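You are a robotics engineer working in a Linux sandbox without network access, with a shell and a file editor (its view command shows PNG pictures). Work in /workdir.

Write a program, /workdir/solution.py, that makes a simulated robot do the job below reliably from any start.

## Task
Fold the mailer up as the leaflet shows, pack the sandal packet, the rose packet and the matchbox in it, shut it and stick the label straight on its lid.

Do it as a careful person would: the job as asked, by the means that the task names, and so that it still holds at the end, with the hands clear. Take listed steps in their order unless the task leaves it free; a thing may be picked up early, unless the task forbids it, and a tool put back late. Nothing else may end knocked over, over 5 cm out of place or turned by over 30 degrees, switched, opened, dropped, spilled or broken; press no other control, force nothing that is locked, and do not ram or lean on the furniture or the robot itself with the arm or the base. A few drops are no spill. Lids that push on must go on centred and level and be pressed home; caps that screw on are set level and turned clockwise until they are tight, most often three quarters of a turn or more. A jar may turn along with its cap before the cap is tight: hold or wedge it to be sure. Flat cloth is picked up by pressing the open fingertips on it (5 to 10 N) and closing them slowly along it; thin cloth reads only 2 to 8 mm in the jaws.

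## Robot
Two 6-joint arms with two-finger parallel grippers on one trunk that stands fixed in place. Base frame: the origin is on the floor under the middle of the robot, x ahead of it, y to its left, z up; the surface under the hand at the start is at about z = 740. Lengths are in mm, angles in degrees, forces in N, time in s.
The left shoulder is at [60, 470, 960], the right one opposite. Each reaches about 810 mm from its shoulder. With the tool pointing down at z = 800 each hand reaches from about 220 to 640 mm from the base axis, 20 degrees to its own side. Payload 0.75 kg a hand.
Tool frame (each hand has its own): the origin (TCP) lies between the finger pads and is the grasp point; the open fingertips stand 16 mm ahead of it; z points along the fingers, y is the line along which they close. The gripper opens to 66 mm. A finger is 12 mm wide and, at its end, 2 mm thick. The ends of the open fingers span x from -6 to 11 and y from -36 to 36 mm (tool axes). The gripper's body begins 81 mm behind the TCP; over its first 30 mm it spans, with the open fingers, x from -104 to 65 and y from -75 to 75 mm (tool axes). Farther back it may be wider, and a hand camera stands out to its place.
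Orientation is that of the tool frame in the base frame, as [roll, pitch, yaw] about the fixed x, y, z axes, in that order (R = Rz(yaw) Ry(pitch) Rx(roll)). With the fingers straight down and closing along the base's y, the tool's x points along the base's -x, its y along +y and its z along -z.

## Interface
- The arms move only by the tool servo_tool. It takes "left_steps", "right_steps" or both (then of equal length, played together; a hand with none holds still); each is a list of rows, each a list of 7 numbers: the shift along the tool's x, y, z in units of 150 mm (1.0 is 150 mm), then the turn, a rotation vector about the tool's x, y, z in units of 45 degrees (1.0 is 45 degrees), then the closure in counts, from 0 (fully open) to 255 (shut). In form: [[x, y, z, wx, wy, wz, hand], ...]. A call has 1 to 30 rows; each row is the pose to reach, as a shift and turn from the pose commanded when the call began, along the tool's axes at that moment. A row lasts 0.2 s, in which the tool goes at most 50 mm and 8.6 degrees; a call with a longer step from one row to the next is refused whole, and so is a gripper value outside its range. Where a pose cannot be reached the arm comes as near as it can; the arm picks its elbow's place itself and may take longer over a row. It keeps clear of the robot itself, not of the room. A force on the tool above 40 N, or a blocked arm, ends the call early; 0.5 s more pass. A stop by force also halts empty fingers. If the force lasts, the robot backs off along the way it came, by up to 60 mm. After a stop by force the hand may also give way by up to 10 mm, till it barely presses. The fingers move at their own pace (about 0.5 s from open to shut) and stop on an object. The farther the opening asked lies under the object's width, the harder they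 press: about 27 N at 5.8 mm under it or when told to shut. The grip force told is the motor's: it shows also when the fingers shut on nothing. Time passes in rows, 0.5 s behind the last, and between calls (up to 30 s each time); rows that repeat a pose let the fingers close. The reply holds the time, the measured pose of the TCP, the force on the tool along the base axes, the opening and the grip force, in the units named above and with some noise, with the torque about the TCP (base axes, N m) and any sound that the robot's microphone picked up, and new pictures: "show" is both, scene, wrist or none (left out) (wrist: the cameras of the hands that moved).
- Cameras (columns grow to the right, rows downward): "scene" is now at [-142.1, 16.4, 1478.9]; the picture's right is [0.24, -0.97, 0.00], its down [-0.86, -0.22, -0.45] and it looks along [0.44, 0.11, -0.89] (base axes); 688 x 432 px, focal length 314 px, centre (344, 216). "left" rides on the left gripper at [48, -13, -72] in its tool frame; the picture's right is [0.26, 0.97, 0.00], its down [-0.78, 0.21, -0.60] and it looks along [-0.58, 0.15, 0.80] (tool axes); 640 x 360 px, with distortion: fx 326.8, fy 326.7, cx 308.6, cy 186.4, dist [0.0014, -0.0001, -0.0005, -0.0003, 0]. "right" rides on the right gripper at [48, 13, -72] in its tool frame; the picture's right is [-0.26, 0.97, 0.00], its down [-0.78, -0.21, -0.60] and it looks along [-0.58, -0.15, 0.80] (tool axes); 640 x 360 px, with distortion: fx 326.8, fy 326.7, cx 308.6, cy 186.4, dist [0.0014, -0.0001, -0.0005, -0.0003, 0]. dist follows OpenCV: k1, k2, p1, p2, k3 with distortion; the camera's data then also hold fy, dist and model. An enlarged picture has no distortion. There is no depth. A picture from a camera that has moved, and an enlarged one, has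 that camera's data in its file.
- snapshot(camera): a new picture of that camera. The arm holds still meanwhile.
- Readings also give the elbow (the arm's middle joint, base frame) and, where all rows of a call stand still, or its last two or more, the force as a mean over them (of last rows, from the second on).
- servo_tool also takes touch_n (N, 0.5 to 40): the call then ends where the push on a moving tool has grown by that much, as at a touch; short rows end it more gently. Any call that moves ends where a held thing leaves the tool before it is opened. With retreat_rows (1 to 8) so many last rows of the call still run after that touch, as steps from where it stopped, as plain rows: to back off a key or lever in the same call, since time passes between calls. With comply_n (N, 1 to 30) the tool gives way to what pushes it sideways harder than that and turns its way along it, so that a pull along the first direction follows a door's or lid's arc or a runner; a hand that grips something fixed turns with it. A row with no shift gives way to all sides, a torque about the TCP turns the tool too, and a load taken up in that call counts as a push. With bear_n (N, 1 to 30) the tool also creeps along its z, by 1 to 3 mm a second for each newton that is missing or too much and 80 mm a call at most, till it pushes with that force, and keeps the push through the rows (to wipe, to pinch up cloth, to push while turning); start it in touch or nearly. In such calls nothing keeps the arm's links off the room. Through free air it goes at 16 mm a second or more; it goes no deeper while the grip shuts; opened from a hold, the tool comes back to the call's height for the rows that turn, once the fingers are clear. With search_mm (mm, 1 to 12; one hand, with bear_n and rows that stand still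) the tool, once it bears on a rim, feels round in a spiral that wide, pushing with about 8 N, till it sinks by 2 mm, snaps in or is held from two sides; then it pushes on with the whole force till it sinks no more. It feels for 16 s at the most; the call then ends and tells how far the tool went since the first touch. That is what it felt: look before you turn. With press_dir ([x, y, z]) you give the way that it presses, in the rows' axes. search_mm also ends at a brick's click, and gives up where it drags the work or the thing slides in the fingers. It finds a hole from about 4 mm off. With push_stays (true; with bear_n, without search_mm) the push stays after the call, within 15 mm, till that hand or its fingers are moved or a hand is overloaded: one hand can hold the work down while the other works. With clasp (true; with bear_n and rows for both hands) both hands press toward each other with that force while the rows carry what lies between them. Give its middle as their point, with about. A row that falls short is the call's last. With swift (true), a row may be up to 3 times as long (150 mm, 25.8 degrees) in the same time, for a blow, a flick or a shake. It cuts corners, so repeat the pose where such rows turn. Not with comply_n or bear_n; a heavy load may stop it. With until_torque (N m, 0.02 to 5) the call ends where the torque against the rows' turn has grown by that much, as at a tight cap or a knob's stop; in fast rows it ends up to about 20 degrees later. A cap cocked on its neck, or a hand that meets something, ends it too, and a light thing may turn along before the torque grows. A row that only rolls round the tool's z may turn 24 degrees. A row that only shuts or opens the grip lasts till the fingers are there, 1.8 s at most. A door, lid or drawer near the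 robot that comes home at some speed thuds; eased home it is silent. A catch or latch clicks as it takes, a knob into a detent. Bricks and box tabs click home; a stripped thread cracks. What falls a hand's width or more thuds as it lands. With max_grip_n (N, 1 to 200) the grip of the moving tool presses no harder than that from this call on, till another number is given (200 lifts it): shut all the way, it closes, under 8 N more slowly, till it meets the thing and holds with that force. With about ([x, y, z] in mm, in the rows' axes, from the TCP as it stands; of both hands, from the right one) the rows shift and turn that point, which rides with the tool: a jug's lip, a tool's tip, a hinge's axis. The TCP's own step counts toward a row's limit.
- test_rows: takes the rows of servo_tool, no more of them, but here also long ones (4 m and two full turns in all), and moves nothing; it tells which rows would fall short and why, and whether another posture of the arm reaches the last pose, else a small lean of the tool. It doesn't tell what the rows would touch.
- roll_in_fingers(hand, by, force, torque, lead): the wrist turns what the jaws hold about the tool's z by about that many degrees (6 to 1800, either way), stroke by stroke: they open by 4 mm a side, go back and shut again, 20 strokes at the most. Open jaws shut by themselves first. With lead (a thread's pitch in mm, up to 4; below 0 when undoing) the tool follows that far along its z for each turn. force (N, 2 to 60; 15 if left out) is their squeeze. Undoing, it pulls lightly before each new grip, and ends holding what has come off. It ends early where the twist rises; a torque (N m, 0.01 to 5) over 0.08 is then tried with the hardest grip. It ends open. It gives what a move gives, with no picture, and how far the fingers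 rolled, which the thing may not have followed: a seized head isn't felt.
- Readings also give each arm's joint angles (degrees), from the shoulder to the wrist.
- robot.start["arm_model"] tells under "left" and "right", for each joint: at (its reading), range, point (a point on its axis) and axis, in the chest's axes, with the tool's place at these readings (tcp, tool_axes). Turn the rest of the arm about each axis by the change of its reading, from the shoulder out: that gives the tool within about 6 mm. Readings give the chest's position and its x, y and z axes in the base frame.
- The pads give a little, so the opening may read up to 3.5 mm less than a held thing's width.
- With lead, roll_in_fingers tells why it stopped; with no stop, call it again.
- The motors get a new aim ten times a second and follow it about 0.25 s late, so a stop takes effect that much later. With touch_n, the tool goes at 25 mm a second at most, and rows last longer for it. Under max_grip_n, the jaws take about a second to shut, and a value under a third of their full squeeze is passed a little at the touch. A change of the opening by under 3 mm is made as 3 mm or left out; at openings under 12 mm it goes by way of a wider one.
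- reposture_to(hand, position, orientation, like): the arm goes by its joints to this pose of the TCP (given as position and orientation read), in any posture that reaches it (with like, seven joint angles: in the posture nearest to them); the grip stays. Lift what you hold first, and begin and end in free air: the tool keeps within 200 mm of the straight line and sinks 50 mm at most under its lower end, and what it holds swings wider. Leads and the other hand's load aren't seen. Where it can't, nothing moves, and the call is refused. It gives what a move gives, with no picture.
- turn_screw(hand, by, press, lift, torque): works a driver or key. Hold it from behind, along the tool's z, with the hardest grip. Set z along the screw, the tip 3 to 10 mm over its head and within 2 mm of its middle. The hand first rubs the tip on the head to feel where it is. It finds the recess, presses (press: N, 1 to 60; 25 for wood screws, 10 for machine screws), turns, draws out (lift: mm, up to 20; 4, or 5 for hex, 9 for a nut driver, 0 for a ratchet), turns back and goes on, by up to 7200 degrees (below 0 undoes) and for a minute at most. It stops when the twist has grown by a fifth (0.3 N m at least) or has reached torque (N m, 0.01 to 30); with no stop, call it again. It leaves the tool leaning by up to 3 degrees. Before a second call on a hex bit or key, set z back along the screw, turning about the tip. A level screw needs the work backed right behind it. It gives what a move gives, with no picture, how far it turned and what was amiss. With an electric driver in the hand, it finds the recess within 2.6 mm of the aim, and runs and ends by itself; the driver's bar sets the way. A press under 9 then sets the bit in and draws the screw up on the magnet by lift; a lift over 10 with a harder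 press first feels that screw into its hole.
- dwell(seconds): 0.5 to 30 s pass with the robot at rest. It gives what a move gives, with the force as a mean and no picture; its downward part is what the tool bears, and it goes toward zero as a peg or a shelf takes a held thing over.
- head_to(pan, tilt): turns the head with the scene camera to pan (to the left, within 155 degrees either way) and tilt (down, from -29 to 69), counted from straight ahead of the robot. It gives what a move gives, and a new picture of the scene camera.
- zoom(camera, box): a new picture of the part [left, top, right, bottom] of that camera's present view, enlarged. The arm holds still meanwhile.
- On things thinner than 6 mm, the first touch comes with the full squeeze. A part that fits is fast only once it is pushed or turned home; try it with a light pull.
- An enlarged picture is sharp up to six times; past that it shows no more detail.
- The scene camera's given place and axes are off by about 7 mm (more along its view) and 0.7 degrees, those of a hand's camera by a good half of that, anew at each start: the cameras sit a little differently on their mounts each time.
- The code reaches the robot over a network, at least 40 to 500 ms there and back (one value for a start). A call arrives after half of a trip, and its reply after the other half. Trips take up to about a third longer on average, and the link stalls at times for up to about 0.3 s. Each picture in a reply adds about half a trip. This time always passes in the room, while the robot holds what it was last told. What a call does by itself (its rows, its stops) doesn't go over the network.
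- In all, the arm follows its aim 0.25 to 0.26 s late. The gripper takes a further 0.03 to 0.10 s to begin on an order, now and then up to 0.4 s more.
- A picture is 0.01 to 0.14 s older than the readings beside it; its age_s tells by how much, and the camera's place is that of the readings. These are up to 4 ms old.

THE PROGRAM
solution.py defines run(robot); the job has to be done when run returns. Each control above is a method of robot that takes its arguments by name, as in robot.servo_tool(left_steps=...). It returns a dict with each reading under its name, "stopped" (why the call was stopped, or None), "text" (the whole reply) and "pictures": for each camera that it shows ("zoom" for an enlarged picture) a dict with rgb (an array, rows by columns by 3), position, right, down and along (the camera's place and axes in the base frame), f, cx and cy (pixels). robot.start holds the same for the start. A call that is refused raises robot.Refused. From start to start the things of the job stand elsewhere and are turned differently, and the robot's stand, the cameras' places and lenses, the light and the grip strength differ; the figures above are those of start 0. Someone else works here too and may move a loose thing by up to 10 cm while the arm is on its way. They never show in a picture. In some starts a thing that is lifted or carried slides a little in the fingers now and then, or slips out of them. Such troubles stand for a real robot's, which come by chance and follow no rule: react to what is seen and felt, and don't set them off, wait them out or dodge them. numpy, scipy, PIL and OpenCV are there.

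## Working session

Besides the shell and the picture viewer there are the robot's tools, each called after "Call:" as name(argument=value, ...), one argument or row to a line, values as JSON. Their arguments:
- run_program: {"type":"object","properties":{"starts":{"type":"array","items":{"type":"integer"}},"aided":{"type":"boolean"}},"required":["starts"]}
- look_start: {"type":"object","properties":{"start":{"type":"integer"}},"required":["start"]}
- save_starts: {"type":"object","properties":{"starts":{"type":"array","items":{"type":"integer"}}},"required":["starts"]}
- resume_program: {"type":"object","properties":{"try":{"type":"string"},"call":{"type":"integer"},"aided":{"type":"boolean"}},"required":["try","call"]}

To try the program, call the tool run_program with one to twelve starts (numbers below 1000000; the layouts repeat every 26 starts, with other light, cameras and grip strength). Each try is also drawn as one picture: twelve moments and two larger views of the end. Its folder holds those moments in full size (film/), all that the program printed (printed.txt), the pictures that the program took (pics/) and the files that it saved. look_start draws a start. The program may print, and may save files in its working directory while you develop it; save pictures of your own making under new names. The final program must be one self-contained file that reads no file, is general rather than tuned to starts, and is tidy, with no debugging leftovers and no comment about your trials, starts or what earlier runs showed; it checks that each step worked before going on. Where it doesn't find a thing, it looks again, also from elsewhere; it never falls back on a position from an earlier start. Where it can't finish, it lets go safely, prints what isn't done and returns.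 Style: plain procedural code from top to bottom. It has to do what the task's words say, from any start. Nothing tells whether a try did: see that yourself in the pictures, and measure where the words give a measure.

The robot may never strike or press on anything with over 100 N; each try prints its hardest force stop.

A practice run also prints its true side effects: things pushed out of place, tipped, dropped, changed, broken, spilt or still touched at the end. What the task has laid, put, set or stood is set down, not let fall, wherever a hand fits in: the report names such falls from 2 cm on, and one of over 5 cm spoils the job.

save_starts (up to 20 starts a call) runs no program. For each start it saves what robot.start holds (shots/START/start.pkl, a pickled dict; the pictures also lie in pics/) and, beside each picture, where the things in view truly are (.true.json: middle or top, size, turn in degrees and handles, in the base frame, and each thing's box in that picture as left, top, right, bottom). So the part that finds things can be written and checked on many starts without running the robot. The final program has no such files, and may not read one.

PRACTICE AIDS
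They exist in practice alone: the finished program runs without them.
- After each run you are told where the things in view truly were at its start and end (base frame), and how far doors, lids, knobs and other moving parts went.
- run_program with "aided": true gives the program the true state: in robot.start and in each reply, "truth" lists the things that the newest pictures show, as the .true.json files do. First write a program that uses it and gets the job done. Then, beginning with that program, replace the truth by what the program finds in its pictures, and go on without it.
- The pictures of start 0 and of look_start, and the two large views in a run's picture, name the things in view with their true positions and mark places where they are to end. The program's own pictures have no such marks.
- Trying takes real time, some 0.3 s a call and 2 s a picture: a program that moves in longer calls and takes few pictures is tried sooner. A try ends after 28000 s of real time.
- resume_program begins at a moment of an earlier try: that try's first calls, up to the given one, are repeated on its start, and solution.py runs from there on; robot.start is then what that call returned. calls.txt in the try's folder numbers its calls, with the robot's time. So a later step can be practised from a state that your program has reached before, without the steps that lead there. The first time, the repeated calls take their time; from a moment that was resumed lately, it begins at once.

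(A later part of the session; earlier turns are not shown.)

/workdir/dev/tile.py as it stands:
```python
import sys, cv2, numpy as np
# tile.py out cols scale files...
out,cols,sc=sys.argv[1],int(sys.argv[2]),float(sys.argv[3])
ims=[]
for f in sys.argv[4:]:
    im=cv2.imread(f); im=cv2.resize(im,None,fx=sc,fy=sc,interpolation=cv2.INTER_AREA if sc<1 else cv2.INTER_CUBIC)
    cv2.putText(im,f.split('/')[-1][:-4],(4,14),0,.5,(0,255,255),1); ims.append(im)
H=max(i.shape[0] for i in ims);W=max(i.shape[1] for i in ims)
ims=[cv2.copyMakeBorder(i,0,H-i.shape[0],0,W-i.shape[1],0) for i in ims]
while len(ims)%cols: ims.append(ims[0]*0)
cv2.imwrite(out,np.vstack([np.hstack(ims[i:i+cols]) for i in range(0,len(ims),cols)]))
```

```bash
cd /workdir && cat src/10_base.py src/15_box.py
```

```text
import cv2
import numpy as np
from scipy.ndimage import map_coordinates
from scipy.optimize import least_squares
from scipy.spatial.transform import Rotation

HANDS = ("left", "right")
SIDE = {"left": 1, "right": -1}
TABLE = 740.0
CARD = 1.5
UP = np.array([0.0, 0.0, 1.0])
OPEN, SHUT = 0, 255
TIP = np.array([2.5, 0.0, 16.0])
UPPER_ARM, UPPER_ARM_LEAN, FOREARM, HAND = 305.9, 11.31, 300.0, 199.7
JOINT_LOW = np.array([-172, -100, 6, -170, -100, -171])
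JOINT_HIGH = np.array([172, 68, 174, 170, 122, 171])
TOOL_IN_ARM = np.array([[0.0, 0, 1], [0, 1, 0], [-1, 0, 0]])

STIFFNESS = np.array([1.2, 4.6, 4.0, 1.2, 2.0, 0.15])
LAG_MIDDLE = np.array([0.0, -0.45, 0.25, 0.0, -0.3, 0.0])
LAG_SWING = np.array([0.17, 0.68, 0.45, 0.25, 0.25, 0.3])

S = {}


class Failed(Exception):
    """A step of the job could not be done."""


# ---------------------------------------------------------------- geometry

def vec(*a):
    return np.array(a, float)


def unit(v):
    return np.asarray(v, float) / np.linalg.norm(v)


def sin(a):
    return np.sin(np.radians(a))


def cos(a):
    return np.cos(np.radians(a))


def tan(a):
    return np.tan(np.radians(a))


def atan2(y, x):
    return np.degrees(np.arctan2(y, x))


def wrap(a, period=360):
    return (a + period / 2) % period - period / 2


def rx(a):
    return np.array([[1, 0, 0], [0, cos(a), -sin(a)], [0, sin(a), cos(a)]])


def ry(a):
    return np.array([[cos(a), 0, sin(a)], [0, 1, 0], [-sin(a), 0, cos(a)]])


def rz(a):
    return np.array([[cos(a), -sin(a), 0], [sin(a), cos(a), 0], [0, 0, 1]])


def turn(w):
    return cv2.Rodrigues(np.radians(np.asarray(w, float)))[0]


def turn_of(R):
    return Rotation.from_matrix(R).as_rotvec(degrees=True)


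def tool_axes(along, closing):
    """Tool orientation with the fingers along one direction, closing as near as can be along another."""
    z = unit(along)
    y = unit(closing - z * np.dot(closing, z))
    return np.column_stack([np.cross(y, z), y, z])


# ---------------------------------------------------------------- arm kinematics

def shoulder(hand):
    return vec(60, 470 * SIDE[hand], 960)


def forward(hand, q):
    """TCP pose for the joints: waist, shoulder, elbow, forearm roll, wrist pitch, wrist roll."""
    waist = rz(q[0])
    fore = waist @ ry(q[1] + q[2] - 90)
    R = fore @ rx(q[3]) @ ry(q[4]) @ rx(q[5]) @ TOOL_IN_ARM
    elbow = shoulder(hand) + waist @ ry(q[1] + UPPER_ARM_LEAN) @ UP * UPPER_ARM
    return elbow + fore[:, 0] * FOREARM + R[:, 2] * HAND, R


def inverse(hand, p, R):
    """Joints for a TCP pose, with the elbow up and the wrist bent down."""
    w = p - R[:, 2] * HAND - shoulder(hand)
    d = np.linalg.norm(w)
    at_shoulder = np.degrees(np.arccos(np.clip((UPPER_ARM**2 + d * d - FOREARM**2) / (2 * UPPER_ARM * d), -1, 1)))
    at_elbow = np.degrees(np.arccos(np.clip((UPPER_ARM**2 + FOREARM**2 - d * d) / (2 * UPPER_ARM * FOREARM), -1, 1)))
    q0 = atan2(w[1], w[0])
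    q1 = atan2(np.hypot(w[0], w[1]), w[2]) - at_shoulder - UPPER_ARM_LEAN
    q2 = 180 - at_elbow + UPPER_ARM_LEAN
    M = (rz(q0) @ ry(q1 + q2 - 90)).T @ R @ TOOL_IN_ARM.T
    return vec(q0, q1, q2, atan2(M[1, 0], -M[2, 0]), atan2(np.hypot(M[1, 0], M[2, 0]), M[0, 0]), atan2(M[0, 1], M[0, 2]))


def read_pose(reply, hand):
    angles = reply[hand + "_orientation"]
    return vec(*reply[hand + "_position"]), Rotation.from_euler("xyz", angles, degrees=True).as_matrix()


def read_joints(reply, hand):
    return inverse(hand, *read_pose(reply, hand))


def pose_of(hand):
    """Where the TCP truly is."""
    return forward(hand, read_joints(S["reply"], hand) + S["offset"][hand])


def aim_of(hand):
    """Where the TCP is truly told to be."""
    return forward(hand, S["aim"][hand] + S["offset"][hand])


def joints_for(hand, p, R):
    return inverse(hand, p, R) - S["offset"][hand]


def reachable(hand, p, R):
    q = joints_for(hand, p, R)
    return bool(np.all(q > JOINT_LOW) and np.all(q < JOINT_HIGH) and q[2] > 22 and q[4] > 8)


# ---------------------------------------------------------------- moving

def begin(robot):
    S.update(robot=robot, reply=robot.start, offset={h: np.zeros(6) for h in HANDS}, grip={h: OPEN for h in HANDS},
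             command={}, aim={}, push={}, heading={})
    for hand in HANDS:
        take_reading_as_aim(hand)


def take_reading_as_aim(hand):
    S["command"][hand] = S["aim"][hand] = read_joints(S["reply"], hand)
    S["push"][hand], S["heading"][hand] = np.zeros(3), np.zeros(6)


def wind_up(hand, q, push):
    """How far the soft joints must be told past their place for the fingertips to push with that force."""
    if not push.any():
        return np.zeros(6)
    tips = [p + R @ TIP for p, R in (forward(hand, q + d) for d in np.vstack([np.zeros(6), np.eye(6) * 0.01]))]
    return (np.array(tips[1:]) - tips[0]) @ push / (1000 * np.radians(0.01)) / STIFFNESS


def led(hand, path):
    """Commands for rows: each joint is told ahead of its aim by what load, friction and weight hold it back."""
    before, heading, out = S["aim"][hand] + wind_up(hand, S["aim"][hand], S["push"][hand]), S["heading"][hand], []
    for q, grip, push in path:
        loaded = q + wind_up(hand, q, push)
        heading = np.clip(heading + (loaded - before) / 0.12, -1, 1)
        out.append(dict(command=loaded + LAG_MIDDLE + LAG_SWING * heading, grip=grip, aim=q, push=push, heading=heading))
        before = loaded
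    return out


def play(rows, show="none", **options):
    """Run rows of (joint aims, closure, push) for one hand or both. Returns why the robot stopped, or None."""
    rows = {hand: led(hand, path) for hand, path in rows.items()}
    count = max(len(r) for r in rows.values())
    for first in range(0, count, 30):
        steps, last = {}, {}
        for hand, path in rows.items():
            p0, R0 = forward(hand, S["command"][hand])
            steps[hand + "_steps"] = []
            for k in range(first, min(count, first + 30)):
                last[hand] = path[min(k, len(path) - 1)]
                p, R = forward(hand, last[hand]["command"])
                row = [*(R0.T @ (p - p0) / 150), *(turn_of(R0.T @ R) / 45), last[hand]["grip"]]
                steps[hand + "_steps"].append([float(x) for x in row])
        reply = S["robot"].servo_tool(show=show if first + 30 >= count else "none", **steps, **options)
        S["reply"] = reply
        why = reply["stopped"] or next((v for k, v in reply.items() if "out of reach" in k), None)
        for hand in rows:
            for name, value in last[hand].items():
                S[name][hand] = value
            if why:
                take_reading_as_aim(hand)
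        if why:
            if reply["stopped"]:
                for hand in set(HANDS) - set(rows):
                    S["command"][hand] = read_joints(reply, hand)
                    if S["push"][hand].any():
                        play({hand: [(S["aim"][hand], S["grip"][hand], S["push"][hand] * share) for share in (0.5, 1, 1)]})
            return why
    return None


def rows_through(hand, poses, step=20.0, grip=None, rest=0):
    """Rows that take the TCP along straight lines through true poses: (position, axes) or (position, axes, push)."""
    grip = S["grip"][hand] if grip is None else grip
    (p0, R0), f0 = aim_of(hand), S["push"][hand]
    rows = []
    for p, R, *push in poses:
        w, f = turn_of(R0.T @ R), push[0] if push else np.zeros(3)
        n = int(max(np.linalg.norm(p - p0) / step, np.linalg.norm(w) / min(5.5, step * 0.7),
                    np.linalg.norm(f - f0) / 4, 0.5) + 0.999)
        for t in np.arange(1, n + 1) / n:
            rows.append((joints_for(hand, p0 + (p - p0) * t, R0 @ turn(w * t)), grip, f0 + (f - f0) * t))
        p0, R0, f0 = p, R, f
    return rows + rows[-1:] * rest


def rows_swing(hand, p, R, grip=None, rest=0):
    """Rows that take the arm to a true pose by its joints, easing in and out."""
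    grip = S["grip"][hand] if grip is None else grip
    q0, q1 = S["aim"][hand], joints_for(hand, p, R)
    poses = [forward(hand, q0 + (q1 - q0) * t) for t in np.linspace(0, 1, 11)]
    rate = max(max(np.linalg.norm(b[0] - a[0]) / 42, np.linalg.norm(turn_of(a[1].T @ b[1])) / 7.2)
               for a, b in zip(poses, poses[1:]))
    speeds = np.r_[0.5, np.ones(int(rate * 10)), 0.5, 0.2]
    rows = [(q0 + (q1 - q0) * t, grip, np.zeros(3)) for t in np.cumsum(speeds) / speeds.sum()]
    return rows + rows[-1:] * rest


def parked(hand):
    return vec(290, 410 * SIDE[hand], 1040), tool_axes(-UP, vec(0, 1, 0))


# ---------------------------------------------------------------- cameras

def camera_of(picture):
    axes = np.column_stack([picture["right"], picture["down"], picture["along"]])
    return dict(picture, p=vec(*picture["position"]), R=Rotation.from_matrix(axes).as_matrix())


def project(cam, points):
    d = (points - cam["p"]) @ cam["R"]
    x, y = d[..., 0] / d[..., 2], d[..., 1] / d[..., 2]
    if cam.get("dist") is not None:
        k, r = cam["dist"], x * x + y * y
        s = 1 + k[0] * r + k[1] * r * r
        x, y = (x * s + 2 * k[2] * x * y + k[3] * (r + 2 * x * x), y * s + k[2] * (r + 2 * y * y) + 2 * k[3] * x * y)
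    return np.stack([cam["cx"] - 0.5 + cam["f"] * x, cam["cy"] - 0.5 + cam.get("fy", cam["f"]) * y], -1)


def nudged(cam, x):
    return dict(cam, p=cam["p"] + x[:3], R=turn(x[3:]) @ cam["R"])


# ---------------------------------------------------------------- the mailer's shape
# Its own axes: x to its right, y from the front wall towards the lid, z up; the origin is its floor's middle.
# Each panel has a parent, a point on its crease, the way it sticks out from there, and its outline, all in the flat blank.

def mirrored(half):
    return half + [(-x, y) for x, y in half[::-1]]


def list_panels():
    notch = [(-9, -92), (-4, -88.5), (4, -88.5), (9, -92)]
    panels = {
        "floor": (None, (0, 0), (0, 1), mirrored([(85.7, -51), (85.7, 51)])),
        "front": ("floor", (0, -51), (0, -1), mirrored([(11.2, -99), (83.3, -99), (83.3, -51)]) + notch),
        "back": ("floor", (0, 51), (0, 1), mirrored([(83.3, 51), (83.3, 99)])),
        "lid": ("back", (0, 99), (0, 1), mirrored([(78, 99), (78, 198)])),
        "tuck": ("lid", (0, 198), (0, 1), mirrored([(73, 198), (73, 223), (71.6, 232.4), (65.3, 239.3), (55, 241.3)]))}
    ear = [(83.3, 52.5), (127, 53.3), (130.3, 57), (130.3, 82), (105.5, 96), (83.3, 97.5)]
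    inner = [(138.7, -49.4), (184.9, -46.3), (184.9, -9.5), (187.8, -9), (187.8, 9), (184.9, 9.5), (184.9, 46.3), (138.7, 49.4)]
    wing = [(78, 99), (80.3, 98.9), (90.7, 102.9), (100.8, 112.3), (109.5, 125.6), (117.5, 143), (117.5, 180.5), (78, 194)]
    for hand, s in SIDE.items():
        for name, parent, crease, outline in (
                ("front ear", "front", 83.3, [(x, -y) for x, y in ear[::-1]]), ("back ear", "back", 83.3, ear),
                ("outer", "floor", 85.7, [(85.7, -52), (133.8, -52), (133.8, 52), (85.7, 52)]),
                ("top", hand + " outer", 133.8, [(133.8, -49.4), (138.7, -49.4), (138.7, 49.4), (133.8, 49.4)]),
                ("inner", hand + " top", 138.7, inner), ("wing", "lid", 78, wing)):
            panels[hand + " " + name] = (parent, (-s * crease, 0), (-s, 0), [(-s * x, y) for x, y in outline[::-s]])
    return panels


PANELS = list_panels()


def folded(name, angles, points):
    """Where points of a panel, given in the flat blank, lie in the mailer's axes with the creases at these angles."""
    points = np.asarray(points, float)
    while name != "floor":
        parent, crease, out, _ = PANELS[name]
        pivot = vec(*crease, CARD / 2)
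        points = (points - pivot) @ turn(np.cross(vec(*out, 0), UP) * angles.get(name, 0.0)).T + pivot
        name = parent
    return points


def place(pose, points):
    """Points in the axes of a thing at pose (x, y, yaw), in the base frame; z counts from the table."""
    return np.asarray(points, float) @ rz(pose[2]).T + vec(pose[0], pose[1], TABLE)


def at(*point):
    """A point in the mailer's axes, in the base frame."""
    return place(S["box"], point)


def way(*direction):
    """A direction in the mailer's axes, in the base frame."""
    return rz(S["box"][2]) @ vec(*direction)
```

```bash
cd /workdir && cat src/25_hand.py src/30_fold.py
```

```text
# ---------------------------------------------------------------- hand poses

def counts(opening):
    return int(round(np.clip(255 * (1 - opening / 66), 0, 255)))


def opening_of(hand):
    return S["reply"][hand + "_opening"]


def leaning(towards, closing, mount):
    """Tool axes from directions in the mailer's axes: where the wrist lies from the fingertips, the line along
    which the fingers close, and the side on which the bulky camera mount is to stand."""
    R = tool_axes(-way(*towards), way(*closing))
    return R if R[:, 0] @ way(*mount) < 0 else R @ rz(180)


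def tip_at(point, R, side=0, opening=0.0):
    """TCP pose that puts a fingertip (that on the side of a direction, or the middle of both) at a point."""
    finger = np.sign(R[:, 1] @ side) if np.ndim(side) else 0
    return point - R @ (TIP + vec(0, finger * opening / 2, 0)), R


def tip_of(hand, side=0):
    p, R = pose_of(hand)
    return p - tip_at(np.zeros(3), R, side, opening_of(hand))[0]


def corner_drop(R):
    """How far a fingertip's lower corner lies under the middle of its end."""
    return 5 * abs(R[2, 0])


def move(hand, poses, step=20.0, opening=None, rest=0, **options):
    grip = None if opening is None else counts(opening)
    return play({hand: rows_through(hand, poses, step, grip, rest)}, **options)


def swing(hand, pose, opening=None, **options):
    return play({hand: rows_swing(hand, *pose, None if opening is None else counts(opening))}, **options)


def shifted(pose, by):
    return pose[0] + by, pose[1]


def wait(seconds):
    S["reply"] = S["robot"].dwell(seconds=seconds)


def park(*hands):
    play({hand: rows_swing(hand, *parked(hand)) for hand in hands})


# ---------------------------------------------------------------- folding

def press(hand, x, y, R, opening, force):
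    """Set the fingertips on the flat card and press it to the table."""
    pose = tip_at(at(x, y, CARD + corner_drop(R) + abs(R[2, 1]) * (opening / 2 + 1)), R)
    swing(hand, shifted(pose, UP * 85), opening, max_grip_n=200)
    move(hand, [shifted(pose, UP * 10)], rest=2)
    move(hand, [pose, (*pose, -UP * force)], step=4, rest=1)
    return pose


def press_floor(hand, x, y, towards, opening, force):
    return press(hand, x, y, leaning(towards, np.cross(towards, UP), UP - vec(*towards) * (1, 1, 0)), opening, force)


def let_go(hand):
    pose = aim_of(hand)
    play({hand: rows_through(hand, [pose, shifted(pose, UP * 8)], 4) })
    move(hand, [shifted(pose, UP * 85)])


def drag(hand, goal):
    """Slide the mailer over the table to a pose."""
    out = rz(-S["box"][2]) @ unit((shoulder(hand) - (at(0, 0, 0) + place(goal, (0, 0, 0))) / 2) * (1, 1, 0))
    p, R = press_floor(hand, 0, 0, out * 0.3 + UP, 64, 5)
    start, change = S["box"], vec(*(goal - S["box"])[:2], wrap(goal[2] - S["box"][2]))

    def pose(change):
        return place(start + change, (0, 0, 0)) + rz(change[2]) @ (p - at(0, 0, 0)), rz(change[2]) @ R, -UP * 5

    move(hand, [pose(change * t) for t in np.linspace(0.2, 1, 5)], step=8, rest=2)
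    (aimed, axes), (got, turned) = aim_of(hand), pose_of(hand)
    move(hand, [pose(change + vec(*(aimed - got)[:2], turn_of(axes @ turned.T)[2]))], step=4, rest=2)
    got, turned = pose_of(hand)
    move(hand, [(vec(*got[:2], p[2]), turned), (vec(*got[:2], p[2] + 8), turned)], step=4)
    move(hand, [(got + UP * 85, turned)])
    S["box"] = start + change


def pry(hand, edge, out, length, mount, top, start=0.0, gap=5.0, force=7, hold=0):
    """Bend a flap up with one hand: one fingertip presses the card down just inside the crease, the other pinches
    the flap's edge towards it, and the hand tilts about the first. Tells whether the edge came along."""
    out = vec(*out)
    pivot = at(*edge, CARD) - way(*out) * (length + 3.5)
    upright, axis, down = leaning(UP, out, mount), np.cross(way(*out), UP), -UP * 13
    width = length * cos(start) + 3.5

    def pose(tilt, opening, height=0.0):
        return tip_at(pivot + UP * height, turn(axis * tilt) @ upright, -way(*out), opening)

    wide = width + gap
    swing(hand, pose(0, wide, 70), wide, max_grip_n=200)
    move(hand, [pose(-1.5, wide, 10)], rest=2)
    move(hand, [pose(-1.5, wide), (*pose(-1.5, wide), down)], step=4, rest=1)
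    move(hand, [(*pose(-1.5, width), down)], opening=width - 8, rest=6, max_grip_n=force)
    pinched = opening_of(hand)
    move(hand, [(*pose(tilt, pinched), down) for tilt in np.linspace(3, top, 5)], step=4)
    held = S["reply"][hand + "_grasp_force"] > 2
    note("pry", width, pinched, opening_of(hand), S["reply"][hand + "_grasp_force"], angles())
    if held and hold:
        wait(hold)
    move(hand, [pose(top, pinched, 1)], step=8, opening=pinched + 1, max_grip_n=200)
    move(hand, [pose(top, pinched + 5, 3)], opening=pinched + 5, rest=1)
    move(hand, [pose(top * 0.6, pinched + 5, 6), pose(0, pinched + 5, 16), pose(0, pinched + 5, 70)], step=12)
    return held


def front_wall_grasp(floor, wall, lean=31):
    """The left hand's pose for holding the front wall, with the floor rolled up about the back crease by an angle
    and the wall pointing at another angle, counted from the lid's way upward."""
    crease = vec(-35, 51 - 102 * cos(floor), 102 * sin(floor) + CARD / 2)
    along = vec(0, cos(wall), sin(wall))
    R = leaning(along - vec(tan(lean), 0, 0), (0, sin(wall), -cos(wall)), (-1, 0, 0))
    return tip_at(at(*(crease + along * 24)), R)


def raise_front_wall():
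    """With the floor held down, lift the front wall's edge on a finger pad till it stands, and take hold of it."""
    R, inward = leaning((-0.6, -0.05, 1), (0, 1, 0), (-1, 0, 0)), way(0, 1, 0)

    def pose(angle, back=0):
        return tip_at(at(-33, -51.75 - 48 * cos(angle) - back, max(48 * sin(angle) - 12, 1 + corner_drop(R))), R, -inward, 66)

    start = S["angles"]["front"]
    swing("left", shifted(pose(start, 7), UP * 70), 66, max_grip_n=200)
    move("left", [shifted(pose(start, 7), UP * 10), pose(start, 7)], step=10, rest=1)
    move("left", [pose(start)] + [(*pose(a), inward * 2.5) for a in np.linspace(start, 85, 13)], step=5, rest=1)
    p, R = front_wall_grasp(0, 95)
    play({"left": [(joints_for("left", p + inward * o / 2, R), counts(o), np.zeros(3))
                   for o in (66, 60, 50, 40, 30, 20, 10, 0, 0, 0)]})


def crease_back_wall():
    """With the lid held flat, roll the floor over it by the front wall, and back again."""
    def pose(floor, push):
        return (*front_wall_grasp(floor, 95 - floor / 4, 31 + floor / 14),
                way(0, cos(floor), -sin(floor)) * push + way(0, sin(floor), cos(floor)) * push * min(1, floor / 80))

    press("right", 62, 178, leaning((0.6, 0.05, 1), (1, 0, 0), (0, 1, 0)), 0, 14)
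    for b0, b1 in ((0, 45), (45, 90), (90, 123)):
        move("left", [pose(b, 2) for b in np.linspace(b0, b1, 7)[1:]], step=10, rest=1)
        note(state("left")); close(b1, zs=(0, 200))
    wait(8)
    move("left", [pose(b, 0) for b in np.linspace(115, 72, 5)], step=10, rest=1)
    let_go("right")
    park("right")
    close('holder gone', zs=(0, 200))
    move("left", [pose(b, 0) for b in np.linspace(65, 0, 8)], step=10, rest=1)


def crease_front_wall():
    """With the floor held down, push the front wall well past upright with the nearer finger."""
    R, inward = leaning((-0.6, 0, 1), (0, 1, 0), (-1, 0, 0)), way(0, 1, 0)

    def pose(angle, push=0):
        return (*tip_at(at(-35, -52 - 34 * cos(angle), 34 * sin(angle)), R, -inward, 40), way(0, sin(angle), cos(angle)) * push)

    move("left", [aim_of("left")], opening=40, rest=2)
    move("left", [pose(a, (a - 80) / 14) for a in np.linspace(85, 130, 6)], step=6, rest=1)
    note(state("left"), angles())
    wait(8)
    move("left", [pose(a) for a in np.linspace(115, 55, 4)] + [shifted(pose(55), way(-30, 0, 70))], step=10)


def fold_ears(hand):
    """Sweep both ears of a side in with the open fingers, well past square, so that they stay in."""
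    s = -SIDE[hand]
    R = leaning((0.47 * s, 0, 1), (0, 1, 0), (-s, 0, 0))

    def pose(end, angle, lift=0):
        reach = vec(31 * cos(angle) + 7 * sin(angle), -31 * sin(angle) + 3 * cos(angle))
        return tip_at(at(s * (83.3 + reach[0]), end * (55 + reach[1]), 19 + lift), R, way(0, end, 0), 66)

    swing(hand, shifted(pose(1, -25, 50), way(s * 70, 0, 0)), 66, max_grip_n=200)
    move(hand, [shifted(pose(1, -25), way(s * 40, 0, 0)), pose(1, -25)], step=12, rest=1)
    note(state(hand), angles())
    move(hand, [pose(1, a) for a in np.linspace(-10, 125, 10)], step=8, rest=2)
    note(state(hand)); close('ear')
    move(hand, [shifted(pose(1, 90), way(s * 60, 0, 0)), shifted(pose(1, 90, 40), way(s * 65, 0, 0)),
                shifted(pose(-1, -25, 40), way(s * 40, 0, 0)), shifted(pose(-1, -25), way(s * 40, 0, 0)), pose(-1, -25)], step=12, rest=1)
    note(state(hand), angles())
    both = tip_at(at(s * 72, 0, 19), R)
    move(hand, [pose(-1, a) for a in np.linspace(-10, 70, 7)] + [both], step=8, rest=2)
    note(state(hand)); close('ears')
    wait(8)
    move(hand, [shifted(both, way(s * 45, 0, 0)), shifted(both, way(s * 70, 0, 70))], step=12)


def raise_side(hand):
    """Lift the side's pried end on a finger pad and push its outer wall up against the ears."""
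    s = -SIDE[hand]
    R, inward = leaning((0.45 * s, -0.2, 1), (1, 0, 0), (0, 1, 0)), way(-s, 0, 0)

    def pose(x, z):
        return tip_at(at(s * x, -24, z + corner_drop(R)), R, -inward, 66)

    swing(hand, pose(198, 70), 66, max_grip_n=200)
    move(hand, [pose(198, 10), pose(196, 1.5)], step=10, rest=1)
    for path in ([(186, 1), (180, 4), (172, 14)], [(160, 30), (145, 44)], [(128, 50), (108, 46)], [(95, 40), (84, 38)]):
        move(hand, [(*pose(x, z), inward * 1.5) for x, z in path], step=6, rest=1)
        note(state(hand)); close('side', xs=(0, 190), ys=(-70, 70))
    wait(5)
    move(hand, [pose(110, 40), pose(135, 45), pose(145, 100)], step=12)


def back_wall_grasp(angle, back=0.0):
    """The right hand's pose for holding the back wall from its end, with the wall at an angle."""
    along = vec(0, cos(angle), sin(angle))
    towards = along * cos(55) + vec(sin(55), 0, 0)
    R = leaning(towards, (0, sin(angle), -cos(angle)), UP)
    return tip_at(at(*(vec(66, 50.9, CARD / 2) + along * 32 + towards * back)), R)


def hold_back_wall():
    """Take the back wall by its right end and stand it up."""
    start = S["angles"]["back"]
    swing("right", back_wall_grasp(start, 95), 40, max_grip_n=200)
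    move("right", [back_wall_grasp(start)], step=12, rest=1)
    note(state("right"), angles())
    move("right", [back_wall_grasp(start)], opening=0, rest=4)
    note(state("right"), angles())
    move("right", [(*back_wall_grasp(a), -UP * 3) for a in np.linspace(start, 88, 5)], step=4, rest=2)
    note(state("right"), angles())


def roll_side(hand):
    """Roll the side's inner wall over the ears with one finger while the other backs the outer wall, and pinch."""
    s = -SIDE[hand]
    R, inward = leaning((0, -0.22, 1), (1, 0, 0), (0, -1, 0)), way(-s, 0, 0)

    def row(outer, fold):
        creases = {hand + " outer": outer, hand + " top": fold / 2, hand + " inner": fold / 2}
        tip, under = folded(hand + " inner", creases, [(s * 176.7, -3, 0), (s * 176.7, -3, 1)])
        opening = np.clip(88.5 - s * tip[0], 0, 44) if fold > 90 else 44
        return joints_for(hand, *tip_at(at(*tip), R, inward, opening)), counts(opening), way(*(under - tip)) * 1.5

    start = forward(hand, row(20, 20)[0] + S["offset"][hand])
    swing(hand, shifted(start, UP * 60), 44, max_grip_n=200)
    move(hand, [start], step=12)
    play({hand: [row(o, 20) for o in np.linspace(20, 72, 12)] + [row(o, f) for o, f in np.linspace((74, 25), (86, 60), 7)]}, show='both')
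    note(state(hand), angles())
    for f0 in (60, 90, 120, 140, 160):
        play({hand: [row(86 + max(0, f - 120) / 15, f) for f in np.linspace(f0, f0 + (30 if f0 < 120 else 20), 7)[[1, 2, 3, 4, 5, 6, 6]]]}, show='both')
        note(state(hand), angles())
    move(hand, [tip_at(at(s * 83.3, -3, 13), R)], opening=0, rest=6, show='both', max_grip_n=8)
    note(state(hand), angles())


def push_front_wall(hand):
    """Push the front wall in against the end of the side that the other hand pinches."""
    s = -SIDE[hand]
    R, inward = leaning((0.55 * s, -0.1, 1), (0, 1, 0), (-s, 0, 0)), way(0, 1, 0)

    def pose(y, z=36):
        return tip_at(at(s * 45, y, z), R, -inward, 44)

    swing(hand, pose(-76, 100), 44)
    move(hand, [pose(-76)], step=12)
    move(hand, [pose(-60), (*pose(-51), inward * 3)], step=4, rest=3, show='both')
    note(state(hand), angles())
```

Call:
resume_program(
  try="028_start13",
  call=137,
  aided=true,
)

```text
start 13: the program ran to its end; ended at 444 s after 26 calls; force stops 0; side effects: none; picture: runs/034_start13/film.png
truly, at the start (base frame, mm): mailer middle [345.0, -61.0, 741.0], turned -97.0 degrees; sandal packet middle [479.0, -261.0, 751.0], turned 126.0 degrees; mailer inside top [349.0, -62.0, 742.0], turned -97.0 degrees; rose packet middle [578.0, -277.0, 751.0], turned -85.0 degrees; matchbox middle [311.0, -288.0, 748.0], turned -100.0 degrees; label middle [575.0, 231.0, 815.0], turned -82.0 degrees; mailer right inner wall middle [326.0, -222.0, 741.0], turned to 0.0 degrees (shut 90.0, open 0.0); mailer right wall top middle [329.0, -197.0, 741.0], turned to -0.0 degrees (shut 90.0, open 0.0); mailer right outer wall middle [332.0, -170.0, 741.0], turned to -0.0 degrees (shut 90.0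, open 0.0); mailer right back ear middle [405.0, -174.0, 741.0], turned to 0.0 degrees (shut 90.0, open 0.0); green pot middle [330.0, -360.0, 762.0], turned -90.0 degrees; mailer right front ear middle [260.0, -157.0, 741.0], turned to -0.0 degrees (shut 90.0, open 0.0); mailer right lid wing middle [483.0, -173.0, 741.0], turned to 0.0 degrees (shut 90.0, open 0.0); mailer back wall middle [419.0, -70.0, 741.0], turned to -0.0 degrees (shut 90.0, open 0.0); mailer front wall middle [271.0, -52.0, 741.0], turned to 0.0 degrees (shut 90.0, open 0.0); mailer left front ear middle [284.0, 52.0, 741.0], turned to -0.0 degrees (shut 90.0, open 0.0)
truly, at the end (base frame, mm): mailer middle [345.0, -40.0, 741.0], turned -95.0 degrees; sandal packet middle [479.0, -261.0, 751.0], turned 126.0 degrees; mailer inside top [349.0, -41.0, 742.0], turned -95.0 degrees; rose packet middle [578.0, -277.0, 751.0], turned -85.0 degrees; matchbox middle [311.0, -288.0, 748.0], turned -100.0 degrees; label middle [575.0, 231.0, 815.0], turned -82.0 degrees; mailer left back ear middle [393.0, 47.0, 769.0], turned to 68.1 degrees (shut 90.0, open 0.0); mailer left front ear middle [318.0, 55.0, 767.0], turned to 64.9 degrees (shut 90.0, open 0.0); mailer left outer wall middle [355.0, 69.0, 741.0], turned to 0.6 degrees (shut 90.0, open 0.0); mailer left wall top middle [357.0, 95.0, 742.0], turned to 1.1 degrees (shut 90.0, open 0.0); mailer left inner wall middle [360.0, 121.0, 743.0], turned to 1.2 degrees (shut 90.0, open 0.0); mailer left lid wing middle [440.0, 47.0, 834.0], turned to -0.4 degrees (shut 90.0, open 0.0); mailer front wall middle [290.0, -35.0, 764.0], turned to 78.7 degrees (shut 90.0, open 0.0); mailer back wall middle [405.0, -46.0, 764.0], turned to 69.4 degrees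 (shut 90.0, open 0.0); mailer lid middle [430.0, -48.0, 833.0], turned to 0.0 degrees (shut 90.0, open 0.0); mailer tuck flap middle [455.0, -50.0, 899.0], turned to 0.2 degrees (shut 90.0, open 0.0)
truly, parts that move: mailer right inner wall turns from 90 (shut) to 0 (open) degrees: 0 at the start, 0 to 106.8 on the way, 57.7 at the end; mailer right wall top turns from 90 (shut) to 0 (open) degrees: -0 at the start, -0 to 100.2 on the way, 53.5 at the end; mailer right outer wall turns from 90 (shut) to 0 (open) degrees: -0 at the start, -0 to 90.5 on the way, 88.1 at the end; mailer right back ear turns from 90 (shut) to 0 (open) degrees: 0 at the start, 0 to 90 on the way, 89.2 at the end; mailer right front ear turns from 90 (shut) to 0 (open) degrees: -0 at the start, -0 to 90.1 on the way, 78.6 at the end; mailer right lid wing turns from 90 (shut) to 0 (open) degrees: 0 at the start, -1.4 to 0 on the way, -1.4 at the end; mailer back wall turns from 90 (shut) to 0 (open) degrees: -0 at the start, -0 to 87.3 on the way, 69.4 at the end; mailer front wall turns from 90 (shut) to 0 (open) degrees: 0 at the start, 0 to 85.7 on the way, 78.7 at the end
```

```bash
cd /workdir && cat dev/last.sh; bash dev/last.sh 4 0.6 16 right; cat runs/034_start13/calls.txt | tail -30 | cut -c1-200
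```

```text
#!/bin/bash
# last.sh [cols scale n kind] : print notes of the last run, tile its pictures into view/a.png
cd /workdir; R=$(ls -d runs/* | tail -1); cut -c1-220 $R/notes.txt | sed -E "${F:-}"
Z=$(ls $R/pics/*_${4:-zoom}.png 2>/dev/null | tail -${3:-12}); [ -n "$Z" ] && python3 dev/tile.py view/a.png ${1:-3} ${2:-0.7} $Z
[143] l tip [-93.2   6.5  46.4] lag [0.6 2.4 0.8] F [-3.7 -3.5  7.3] o65.8 [348, -25, 741] y-95 t0 F=79 B=65 eLF=70 eLB=73 oL=0 tL=0 iL=0 lid=0 tuck=0 wL=0
[144] l tip [-92.4   5.1  42.8] lag [-0.1  1.  -0.8] F [ 3.3  3.6 10.2] o45.8 [348, -25, 741] y-95 t0 F=82 B=79 eLF=71 eLB=74 oL=0 tL=0 iL=0 lid=-1 tuck=0 wL=0
[145] l tip [-93.7   4.9  41.6] lag [ 1.1  0.7 -0.7] F [3.7 5.  8.5] o41.9 [348, -26, 742] y-95 t0 F=83 B=82 eLF=71 eLB=72 oL=1 tL=0 iL=0 lid=-1 tuck=0 wL=0
[146] l tip [-94.9   4.1  40.2] lag [ 2.3  0.9 -0.3] F [4.4 6.  5.2] o38.2 [348, -26, 743] y-95 t1 F=84 B=85 eLF=70 eLB=71 oL=2 tL=0 iL=0 lid=-1 tuck=0 wL=0
[147] l tip [-95.6   4.   38.9] lag [ 2.9  0.3 -0.1] F [2.5 4.3 2.3] o35.0 [348, -26, 742] y-95 t0 F=85 B=86 eLF=68 eLB=70 oL=1 tL=0 iL=0 lid=-1 tuck=0 wL=0
[148] l tip [-95.9   3.6  38. ] lag [ 3.3  0.1 -0.3] F [5.1 5.9 2.6] o31.4 [348, -26, 741] y-95 t0 F=86 B=87 eLF=68 eLB=69 oL=1 tL=0 iL=0 lid=-1 tuck=0 wL=0
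[149] held [348, -26, 741] y-95 t0 F=86 B=87 eLF=68 eLB=69 oL=1 tL=0 iL=0 lid=-1 tuck=0 wL=0
[149] == checkpoint held [348, -26, 741] y-95 t0 F=86 B=87 eLF=68 eLB=69 oL=1 tL=0 iL=0 lid=-1 tuck=0 wL=0
[152] r tip [79.  -3.8 73.9] lag [-1.1  0.7  1.1] F [ 9.8 -4.   0.8] o44.2 [348, -26, 741] y-95 t0 eLF=68 eRF=90 eLB=70 oL=1 oR=90 tL=0 tR=22 iR=36 wL=0 wR=-1
[153] r tip [69.7 -2.5 55.9] lag [ 0.3 -0.5 -0.1] F [ 7.  -3.4  3.3] o44.2 [348, -26, 741] y-95 t0 eLF=68 eRF=90 eLB=70 eRB=90 oL=1 oR=90 tL=0 tR=48 iR=39 wL=0
[154] r tip [71.  -2.3 34.3] lag [-1.4 -0.7  1.2] F [-3.4  0.4  3.9] o38.2 [348, -26, 741] y-95 t0 eLF=67 eRF=89 eLB=70 eRB=89 oL=1 oR=90 tL=0 tR=82 iR=39 wL=0
[155] r tip [74.6 -1.  22.6] lag [-1.8 -2.   0.7] F [-3.   1.1  4.3] o31.5 [348, -27, 741] y-94 t0 eLF=66 eRF=89 eLB=68 eRB=90 oL=1 oR=89 tL=0 tR=99 iR=40 wL=0
[156] r tip [80.6 -0.4 14.2] lag [-2.5 -2.4  0.5] F [-3.7  1.8  4.1] o19.2 [348, -28, 741] y-94 t0 eLF=65 eRF=89 eLB=68 eRB=89 oL=1 oR=89 tL=0 tR=100 iR=60 wL=0
[157] r tip [85.1 -0.6 13.8] lag [-0.8 -2.2 -2.9] F [-9.8  4.6 -1.9] o8.6 [348, -28, 741] y-94 t0 eLF=65 eRF=89 eLB=68 eRB=89 oL=1 oR=89 tL=0 tR=75 iR=102 wL=0
[158] r tip [84.9 -1.4 14.9] lag [-1.5 -1.6 -1.9] F [ 5.6 -2.3 -1.6] o5.9 [348, -27, 742] y-94 t1 eLF=66 eRF=90 eLB=69 eRB=90 oL=1 oR=90 tL=0 tR=74 iR=107 wL=0
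[158] == checkpoint pinched [348, -27, 742] y-94 t1 eLF=66 eRF=90 eLB=69 eRB=90 oL=1 oR=90 tL=0 tR=74 iR=107 wL=0
[159] r tip [85.5 -2.1 13.6] lag [-2.1 -0.9 -0.6] F [ 2.4 -0.7 12.3] o5.4 [347, -27, 741] y-95 t0 eLF=66 eRF=90 eLB=68 eRB=90 oL=1 oR=90 tL=0 tR=74 iR=106 wL=0
[160] r tip [83.8 -3.5 11.8] lag [-0.5  0.5  1.2] F [-0.1  0.5  0. ] o24.6 [346, -34, 741] y-94 t0 eLF=65 eRF=89 eLB=65 eRB=89 oL=1 oR=88 tL=0 tR=73 iR=84 wL=0
[163] end [345, -40, 741] y-95 t0 F=79 B=69 eLF=65 eLB=68 oL=1 tL=1 iL=1 lid=0 tuck=0 wL=0
134 376.2 s zoom
135 384.8 s dwell
136 387.6 s servo_tool
137 387.7 s zoom
138 389.6 s servo_tool
139 390.9 s servo_tool
140 394.9 s servo_tool
141 396.4 s servo_tool
142 398.4 s servo_tool
143 400.2 s servo_tool
144 402.6 s servo_tool
145 403.9 s servo_tool
146 405.1 s servo_tool
147 406.4 s servo_tool
148 407.7 s servo_tool
149 407.9 s zoom
150 414.1 s servo_tool
151 415.7 s servo_tool
152 420.1 s servo_tool
153 422.2 s servo_tool
154 424.3 s servo_tool
155 426.4 s servo_tool
156 428.4 s servo_tool
157 430.5 s servo_tool
158 432.6 s servo_tool
159 434.3 s servo_tool
160 436.0 s servo_tool
161 437.7 s servo_tool
162 443.9 s servo_tool
163 443.9 s zoom
```

View /workdir/view/a.png

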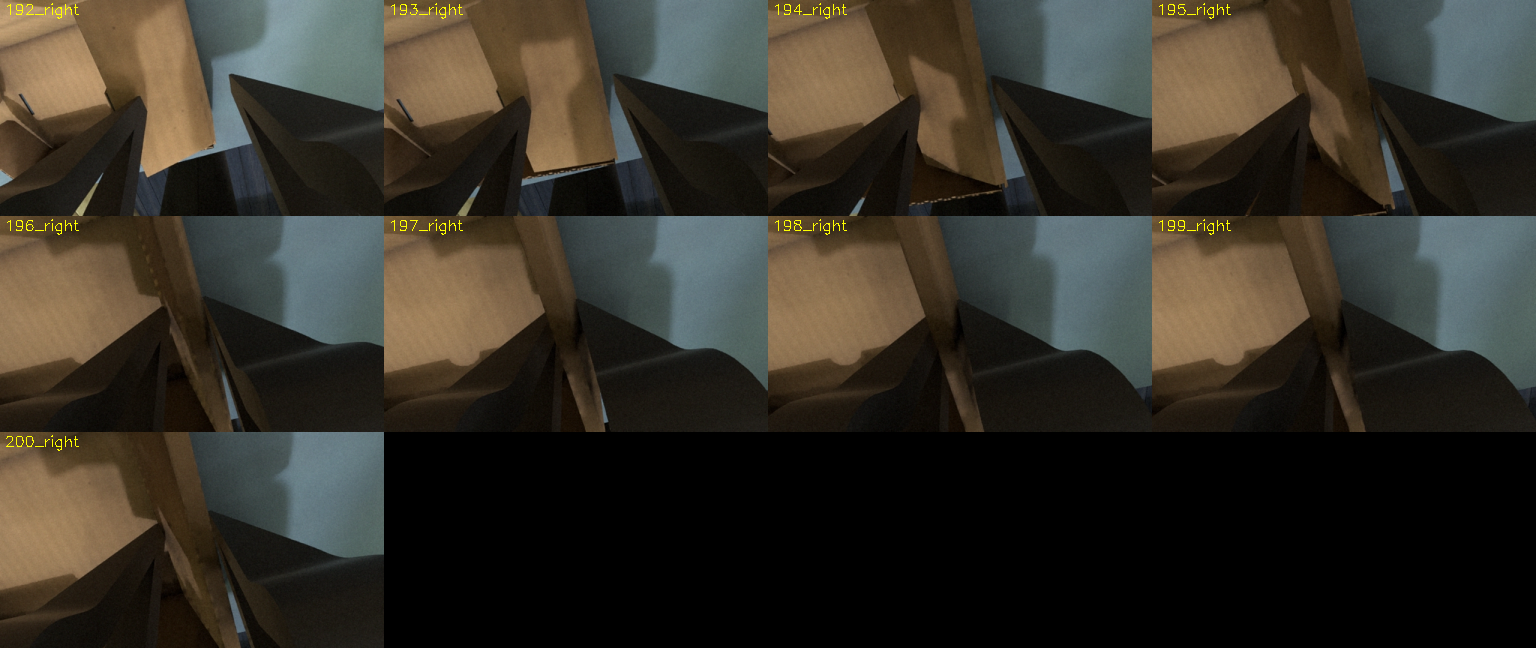

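```bash
cd /workdir && cat dev/harness.py dev/common.py; ls runs/034_start13/pics | tail -40; cat runs/034_start13/notes.txt | tail -12 | cut -c1-400
```

```text
# ================= dev harness
import pickle, os, copy, time, traceback
np.set_printoptions(precision=1, suppress=True, linewidth=200)
LOG = []
def note(*a):
    with open('notes.txt', 'a') as f:
        print('[%d]' % S.get('calls', 0), *[round(float(x), 2) if isinstance(x, (float, np.floating)) else x for x in a], file=f)
SHORT = {'front wall':'F','back wall':'B','left front ear':'eLF','right front ear':'eRF','left back ear':'eLB','right back ear':'eRB','left outer wall':'oL','right outer wall':'oR','left wall top':'tL','right wall top':'tR','left inner wall':'iL','right inner wall':'iR','lid':'lid','tuck flap':'tuck','left lid wing':'wL','right lid wing':'wR'}
def truth(r=None):
    r = r or S.get('last') or S['reply']
    return {t['name']: t for t in r.get('truth', [])}
def angles(r=None):
    T = truth(r); m = T.get('mailer')
    return (('%s y%d t%d ' % ([int(x) for x in m['centre']], m['yaw'], m['tilt'])) if m else '') + ' '.join('%s=%d' % (v, round(T['mailer ' + k]['now'])) for k, v in SHORT.items() if 'mailer ' + k in T)
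class Spy:
    def __init__(s, robot): s.r = robot; s.start = robot.start; s.Refused = robot.Refused
    def __getattr__(s, name):
        f = getattr(s.r, name)
        def g(**k):
            try: r = f(**k)
            finally: S['calls'] = S.get('calls', 0) + 1
            S['last'] = r
            LOG.append(dict(n=S['calls'], name=name, args=k, stage=S.get('stage'), reply={a: b for a, b in r.items() if a != 'pictures'}, command=copy.deepcopy(S.get('command')), aim=copy.deepcopy(S.get('aim')), **{a: copy.deepcopy(S.get(a)) for a in ('push','grip','heading','box')}))
            if name == 'servo_tool':
                why = r['stopped'] or next((v for a, v in r.items() if 'out of reach' in a), None)
                if why and 'touch' not in why[:90]: note('  !!', why[:200])
                for a in r:
                    if 'sound' in a or 'heard' in a: note('  sound', a, r[a])
            return r
        return g
def checkpoint(name):
    S['stage'] = name
    note('== checkpoint', name, angles())
    pickle.dump({k: v for k, v in S.items() if k not in ('robot', 'last')}, open('ck_%d.pkl' % S['calls'], 'wb'))
def state(hand, pt=None):
    p, R = pose_of(hand); a, _ = aim_of(hand)
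    tip = p + R @ (TIP if pt is None else pt); b = S['box']
    return '%s tip %s lag %s F %s o%.1f' % (hand[0], rz(b[2]).T @ (tip - place(b, (0, 0, 0))), rz(b[2]).T @ (a - p), rz(b[2]).T @ vec(*S['reply'][hand + '_wrist_force']), S['reply'][hand + '_opening'])
def shot(tag='', wide=1.0):
    c = zoom_on(place(S['box'], [(x * wide, y * wide, z) for x in (-150, 150) for y in (-100, 130) for z in (0, 110)]))
    note('shot', tag, angles())
    return c
def run(robot):
    spy = Spy(robot)
    try:
        if RESUME:
            S.update(pickle.load(open(RESUME, 'rb'))); S['robot'] = spy; S['reply'] = robot.start if 'left_position' in robot.start else S['reply']
        else:
            begin(spy); S['calls'] = 0
        experiment()
    except Failed as e:
        note('FAILED', e); print('FAILED', e)
    except Exception:
        note(traceback.format_exc()); print(traceback.format_exc()[-600:])
    finally:
        pickle.dump(dict(log=LOG, S={k: v for k, v in S.items() if k not in ('robot', 'last')}), open('log.pkl', 'wb'))
LONG={'front':'front wall','back':'back wall','tuck':'tuck flap','lid':'lid',**{h+' '+a:h+' '+b for h in HANDS for a,b in (('front ear','front ear'),('back ear','back ear'),('outer','outer wall'),('top','wall top'),('inner','inner wall'),('wing','lid wing'))}}
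def ang(name):
    t=truth().get('mailer '+LONG[name]); return t['now'] if t else np.nan
def close(tag,xs=(-190,190),ys=(-110,150),zs=(0,120)):
    c=zoom_on([at(x,y,z) for x in xs for y in ys for z in zs]); note(tag,angles()); return c
def true_box():
    T=truth(); m=T['mailer']; x0=vec(m['centre'][0],m['centre'][1],m['yaw']); P=[(vec(0,0,0),vec(*m['centre']))]; A=[]
    for n,loc,ax in (('front wall',(0,-50.9,0),(-1,0,0)),('back wall',(0,50.9,0),(1,0,0)),('left outer wall',(-85.7,0,0),(0,1,0)),('right outer wall',(85.7,0,0),(0,-1,0))):
        t=T.get('mailer '+n)
        if t: P.append((vec(*loc),vec(*t['pivot']))); A.append((vec(*ax),vec(*t['axis'])))
    return least_squares(lambda x:np.concatenate([(place(x,a)-b)[:2] for a,b in P]+[(rz(x[2])@a-b)[:2]*100 for a,b in A]+[[x[2]-x0[2]]]),x0).x
def follow_truth():
    if 'mailer' not in truth(): note('no truth'); return
    S.setdefault('bias',S['box']-true_box()); S['box']=true_box()+S['bias']
    S.setdefault('angles',{}).update({n:ang(n) for n in LONG if ang(n)==ang(n)})
def mf(p): return rz(S['box'][2]).T@(p-at(0,0,0))
189_zoom.json
189_zoom.png
192_right.json
192_right.png
192_scene.json
192_scene.png
193_right.json
193_right.png
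193_scene.json
193_scene.png
194_right.json
194_right.png
194_scene.json
194_scene.png
195_right.json
195_right.png
195_scene.json
195_scene.png
196_right.json
196_right.png
196_scene.json
196_scene.png
197_right.json
197_right.png
197_scene.json
197_scene.png
198_right.json
198_right.png
198_scene.json
198_scene.png
199_right.json
199_right.png
199_scene.json
199_scene.png
200_right.json
200_right.png
200_scene.json
200_scene.png
203_zoom.json
203_zoom.png
[149] == checkpoint held [348, -26, 741] y-95 t0 F=86 B=87 eLF=68 eLB=69 oL=1 tL=0 iL=0 lid=-1 tuck=0 wL=0
[152] r tip [79.  -3.8 73.9] lag [-1.1  0.7  1.1] F [ 9.8 -4.   0.8] o44.2 [348, -26, 741] y-95 t0 eLF=68 eRF=90 eLB=70 oL=1 oR=90 tL=0 tR=22 iR=36 wL=0 wR=-1
[153] r tip [69.7 -2.5 55.9] lag [ 0.3 -0.5 -0.1] F [ 7.  -3.4  3.3] o44.2 [348, -26, 741] y-95 t0 eLF=68 eRF=90 eLB=70 eRB=90 oL=1 oR=90 tL=0 tR=48 iR=39 wL=0
[154] r tip [71.  -2.3 34.3] lag [-1.4 -0.7  1.2] F [-3.4  0.4  3.9] o38.2 [348, -26, 741] y-95 t0 eLF=67 eRF=89 eLB=70 eRB=89 oL=1 oR=90 tL=0 tR=82 iR=39 wL=0
[155] r tip [74.6 -1.  22.6] lag [-1.8 -2.   0.7] F [-3.   1.1  4.3] o31.5 [348, -27, 741] y-94 t0 eLF=66 eRF=89 eLB=68 eRB=90 oL=1 oR=89 tL=0 tR=99 iR=40 wL=0
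[156] r tip [80.6 -0.4 14.2] lag [-2.5 -2.4  0.5] F [-3.7  1.8  4.1] o19.2 [348, -28, 741] y-94 t0 eLF=65 eRF=89 eLB=68 eRB=89 oL=1 oR=89 tL=0 tR=100 iR=60 wL=0
[157] r tip [85.1 -0.6 13.8] lag [-0.8 -2.2 -2.9] F [-9.8  4.6 -1.9] o8.6 [348, -28, 741] y-94 t0 eLF=65 eRF=89 eLB=68 eRB=89 oL=1 oR=89 tL=0 tR=75 iR=102 wL=0
[158] r tip [84.9 -1.4 14.9] lag [-1.5 -1.6 -1.9] F [ 5.6 -2.3 -1.6] o5.9 [348, -27, 742] y-94 t1 eLF=66 eRF=90 eLB=69 eRB=90 oL=1 oR=90 tL=0 tR=74 iR=107 wL=0
[158] == checkpoint pinched [348, -27, 742] y-94 t1 eLF=66 eRF=90 eLB=69 eRB=90 oL=1 oR=90 tL=0 tR=74 iR=107 wL=0
[159] r tip [85.5 -2.1 13.6] lag [-2.1 -0.9 -0.6] F [ 2.4 -0.7 12.3] o5.4 [347, -27, 741] y-95 t0 eLF=66 eRF=90 eLB=68 eRB=90 oL=1 oR=90 tL=0 tR=74 iR=106 wL=0
[160] r tip [83.8 -3.5 11.8] lag [-0.5  0.5  1.2] F [-0.1  0.5  0. ] o24.6 [346, -34, 741] y-94 t0 eLF=65 eRF=89 eLB=65 eRB=89 oL=1 oR=88 tL=0 tR=73 iR=84 wL=0
[163] end [345, -40, 741] y-95 t0 F=79 B=69 eLF=65 eLB=68 oL=1 tL=1 iL=1 lid=0 tuck=0 wL=0
```

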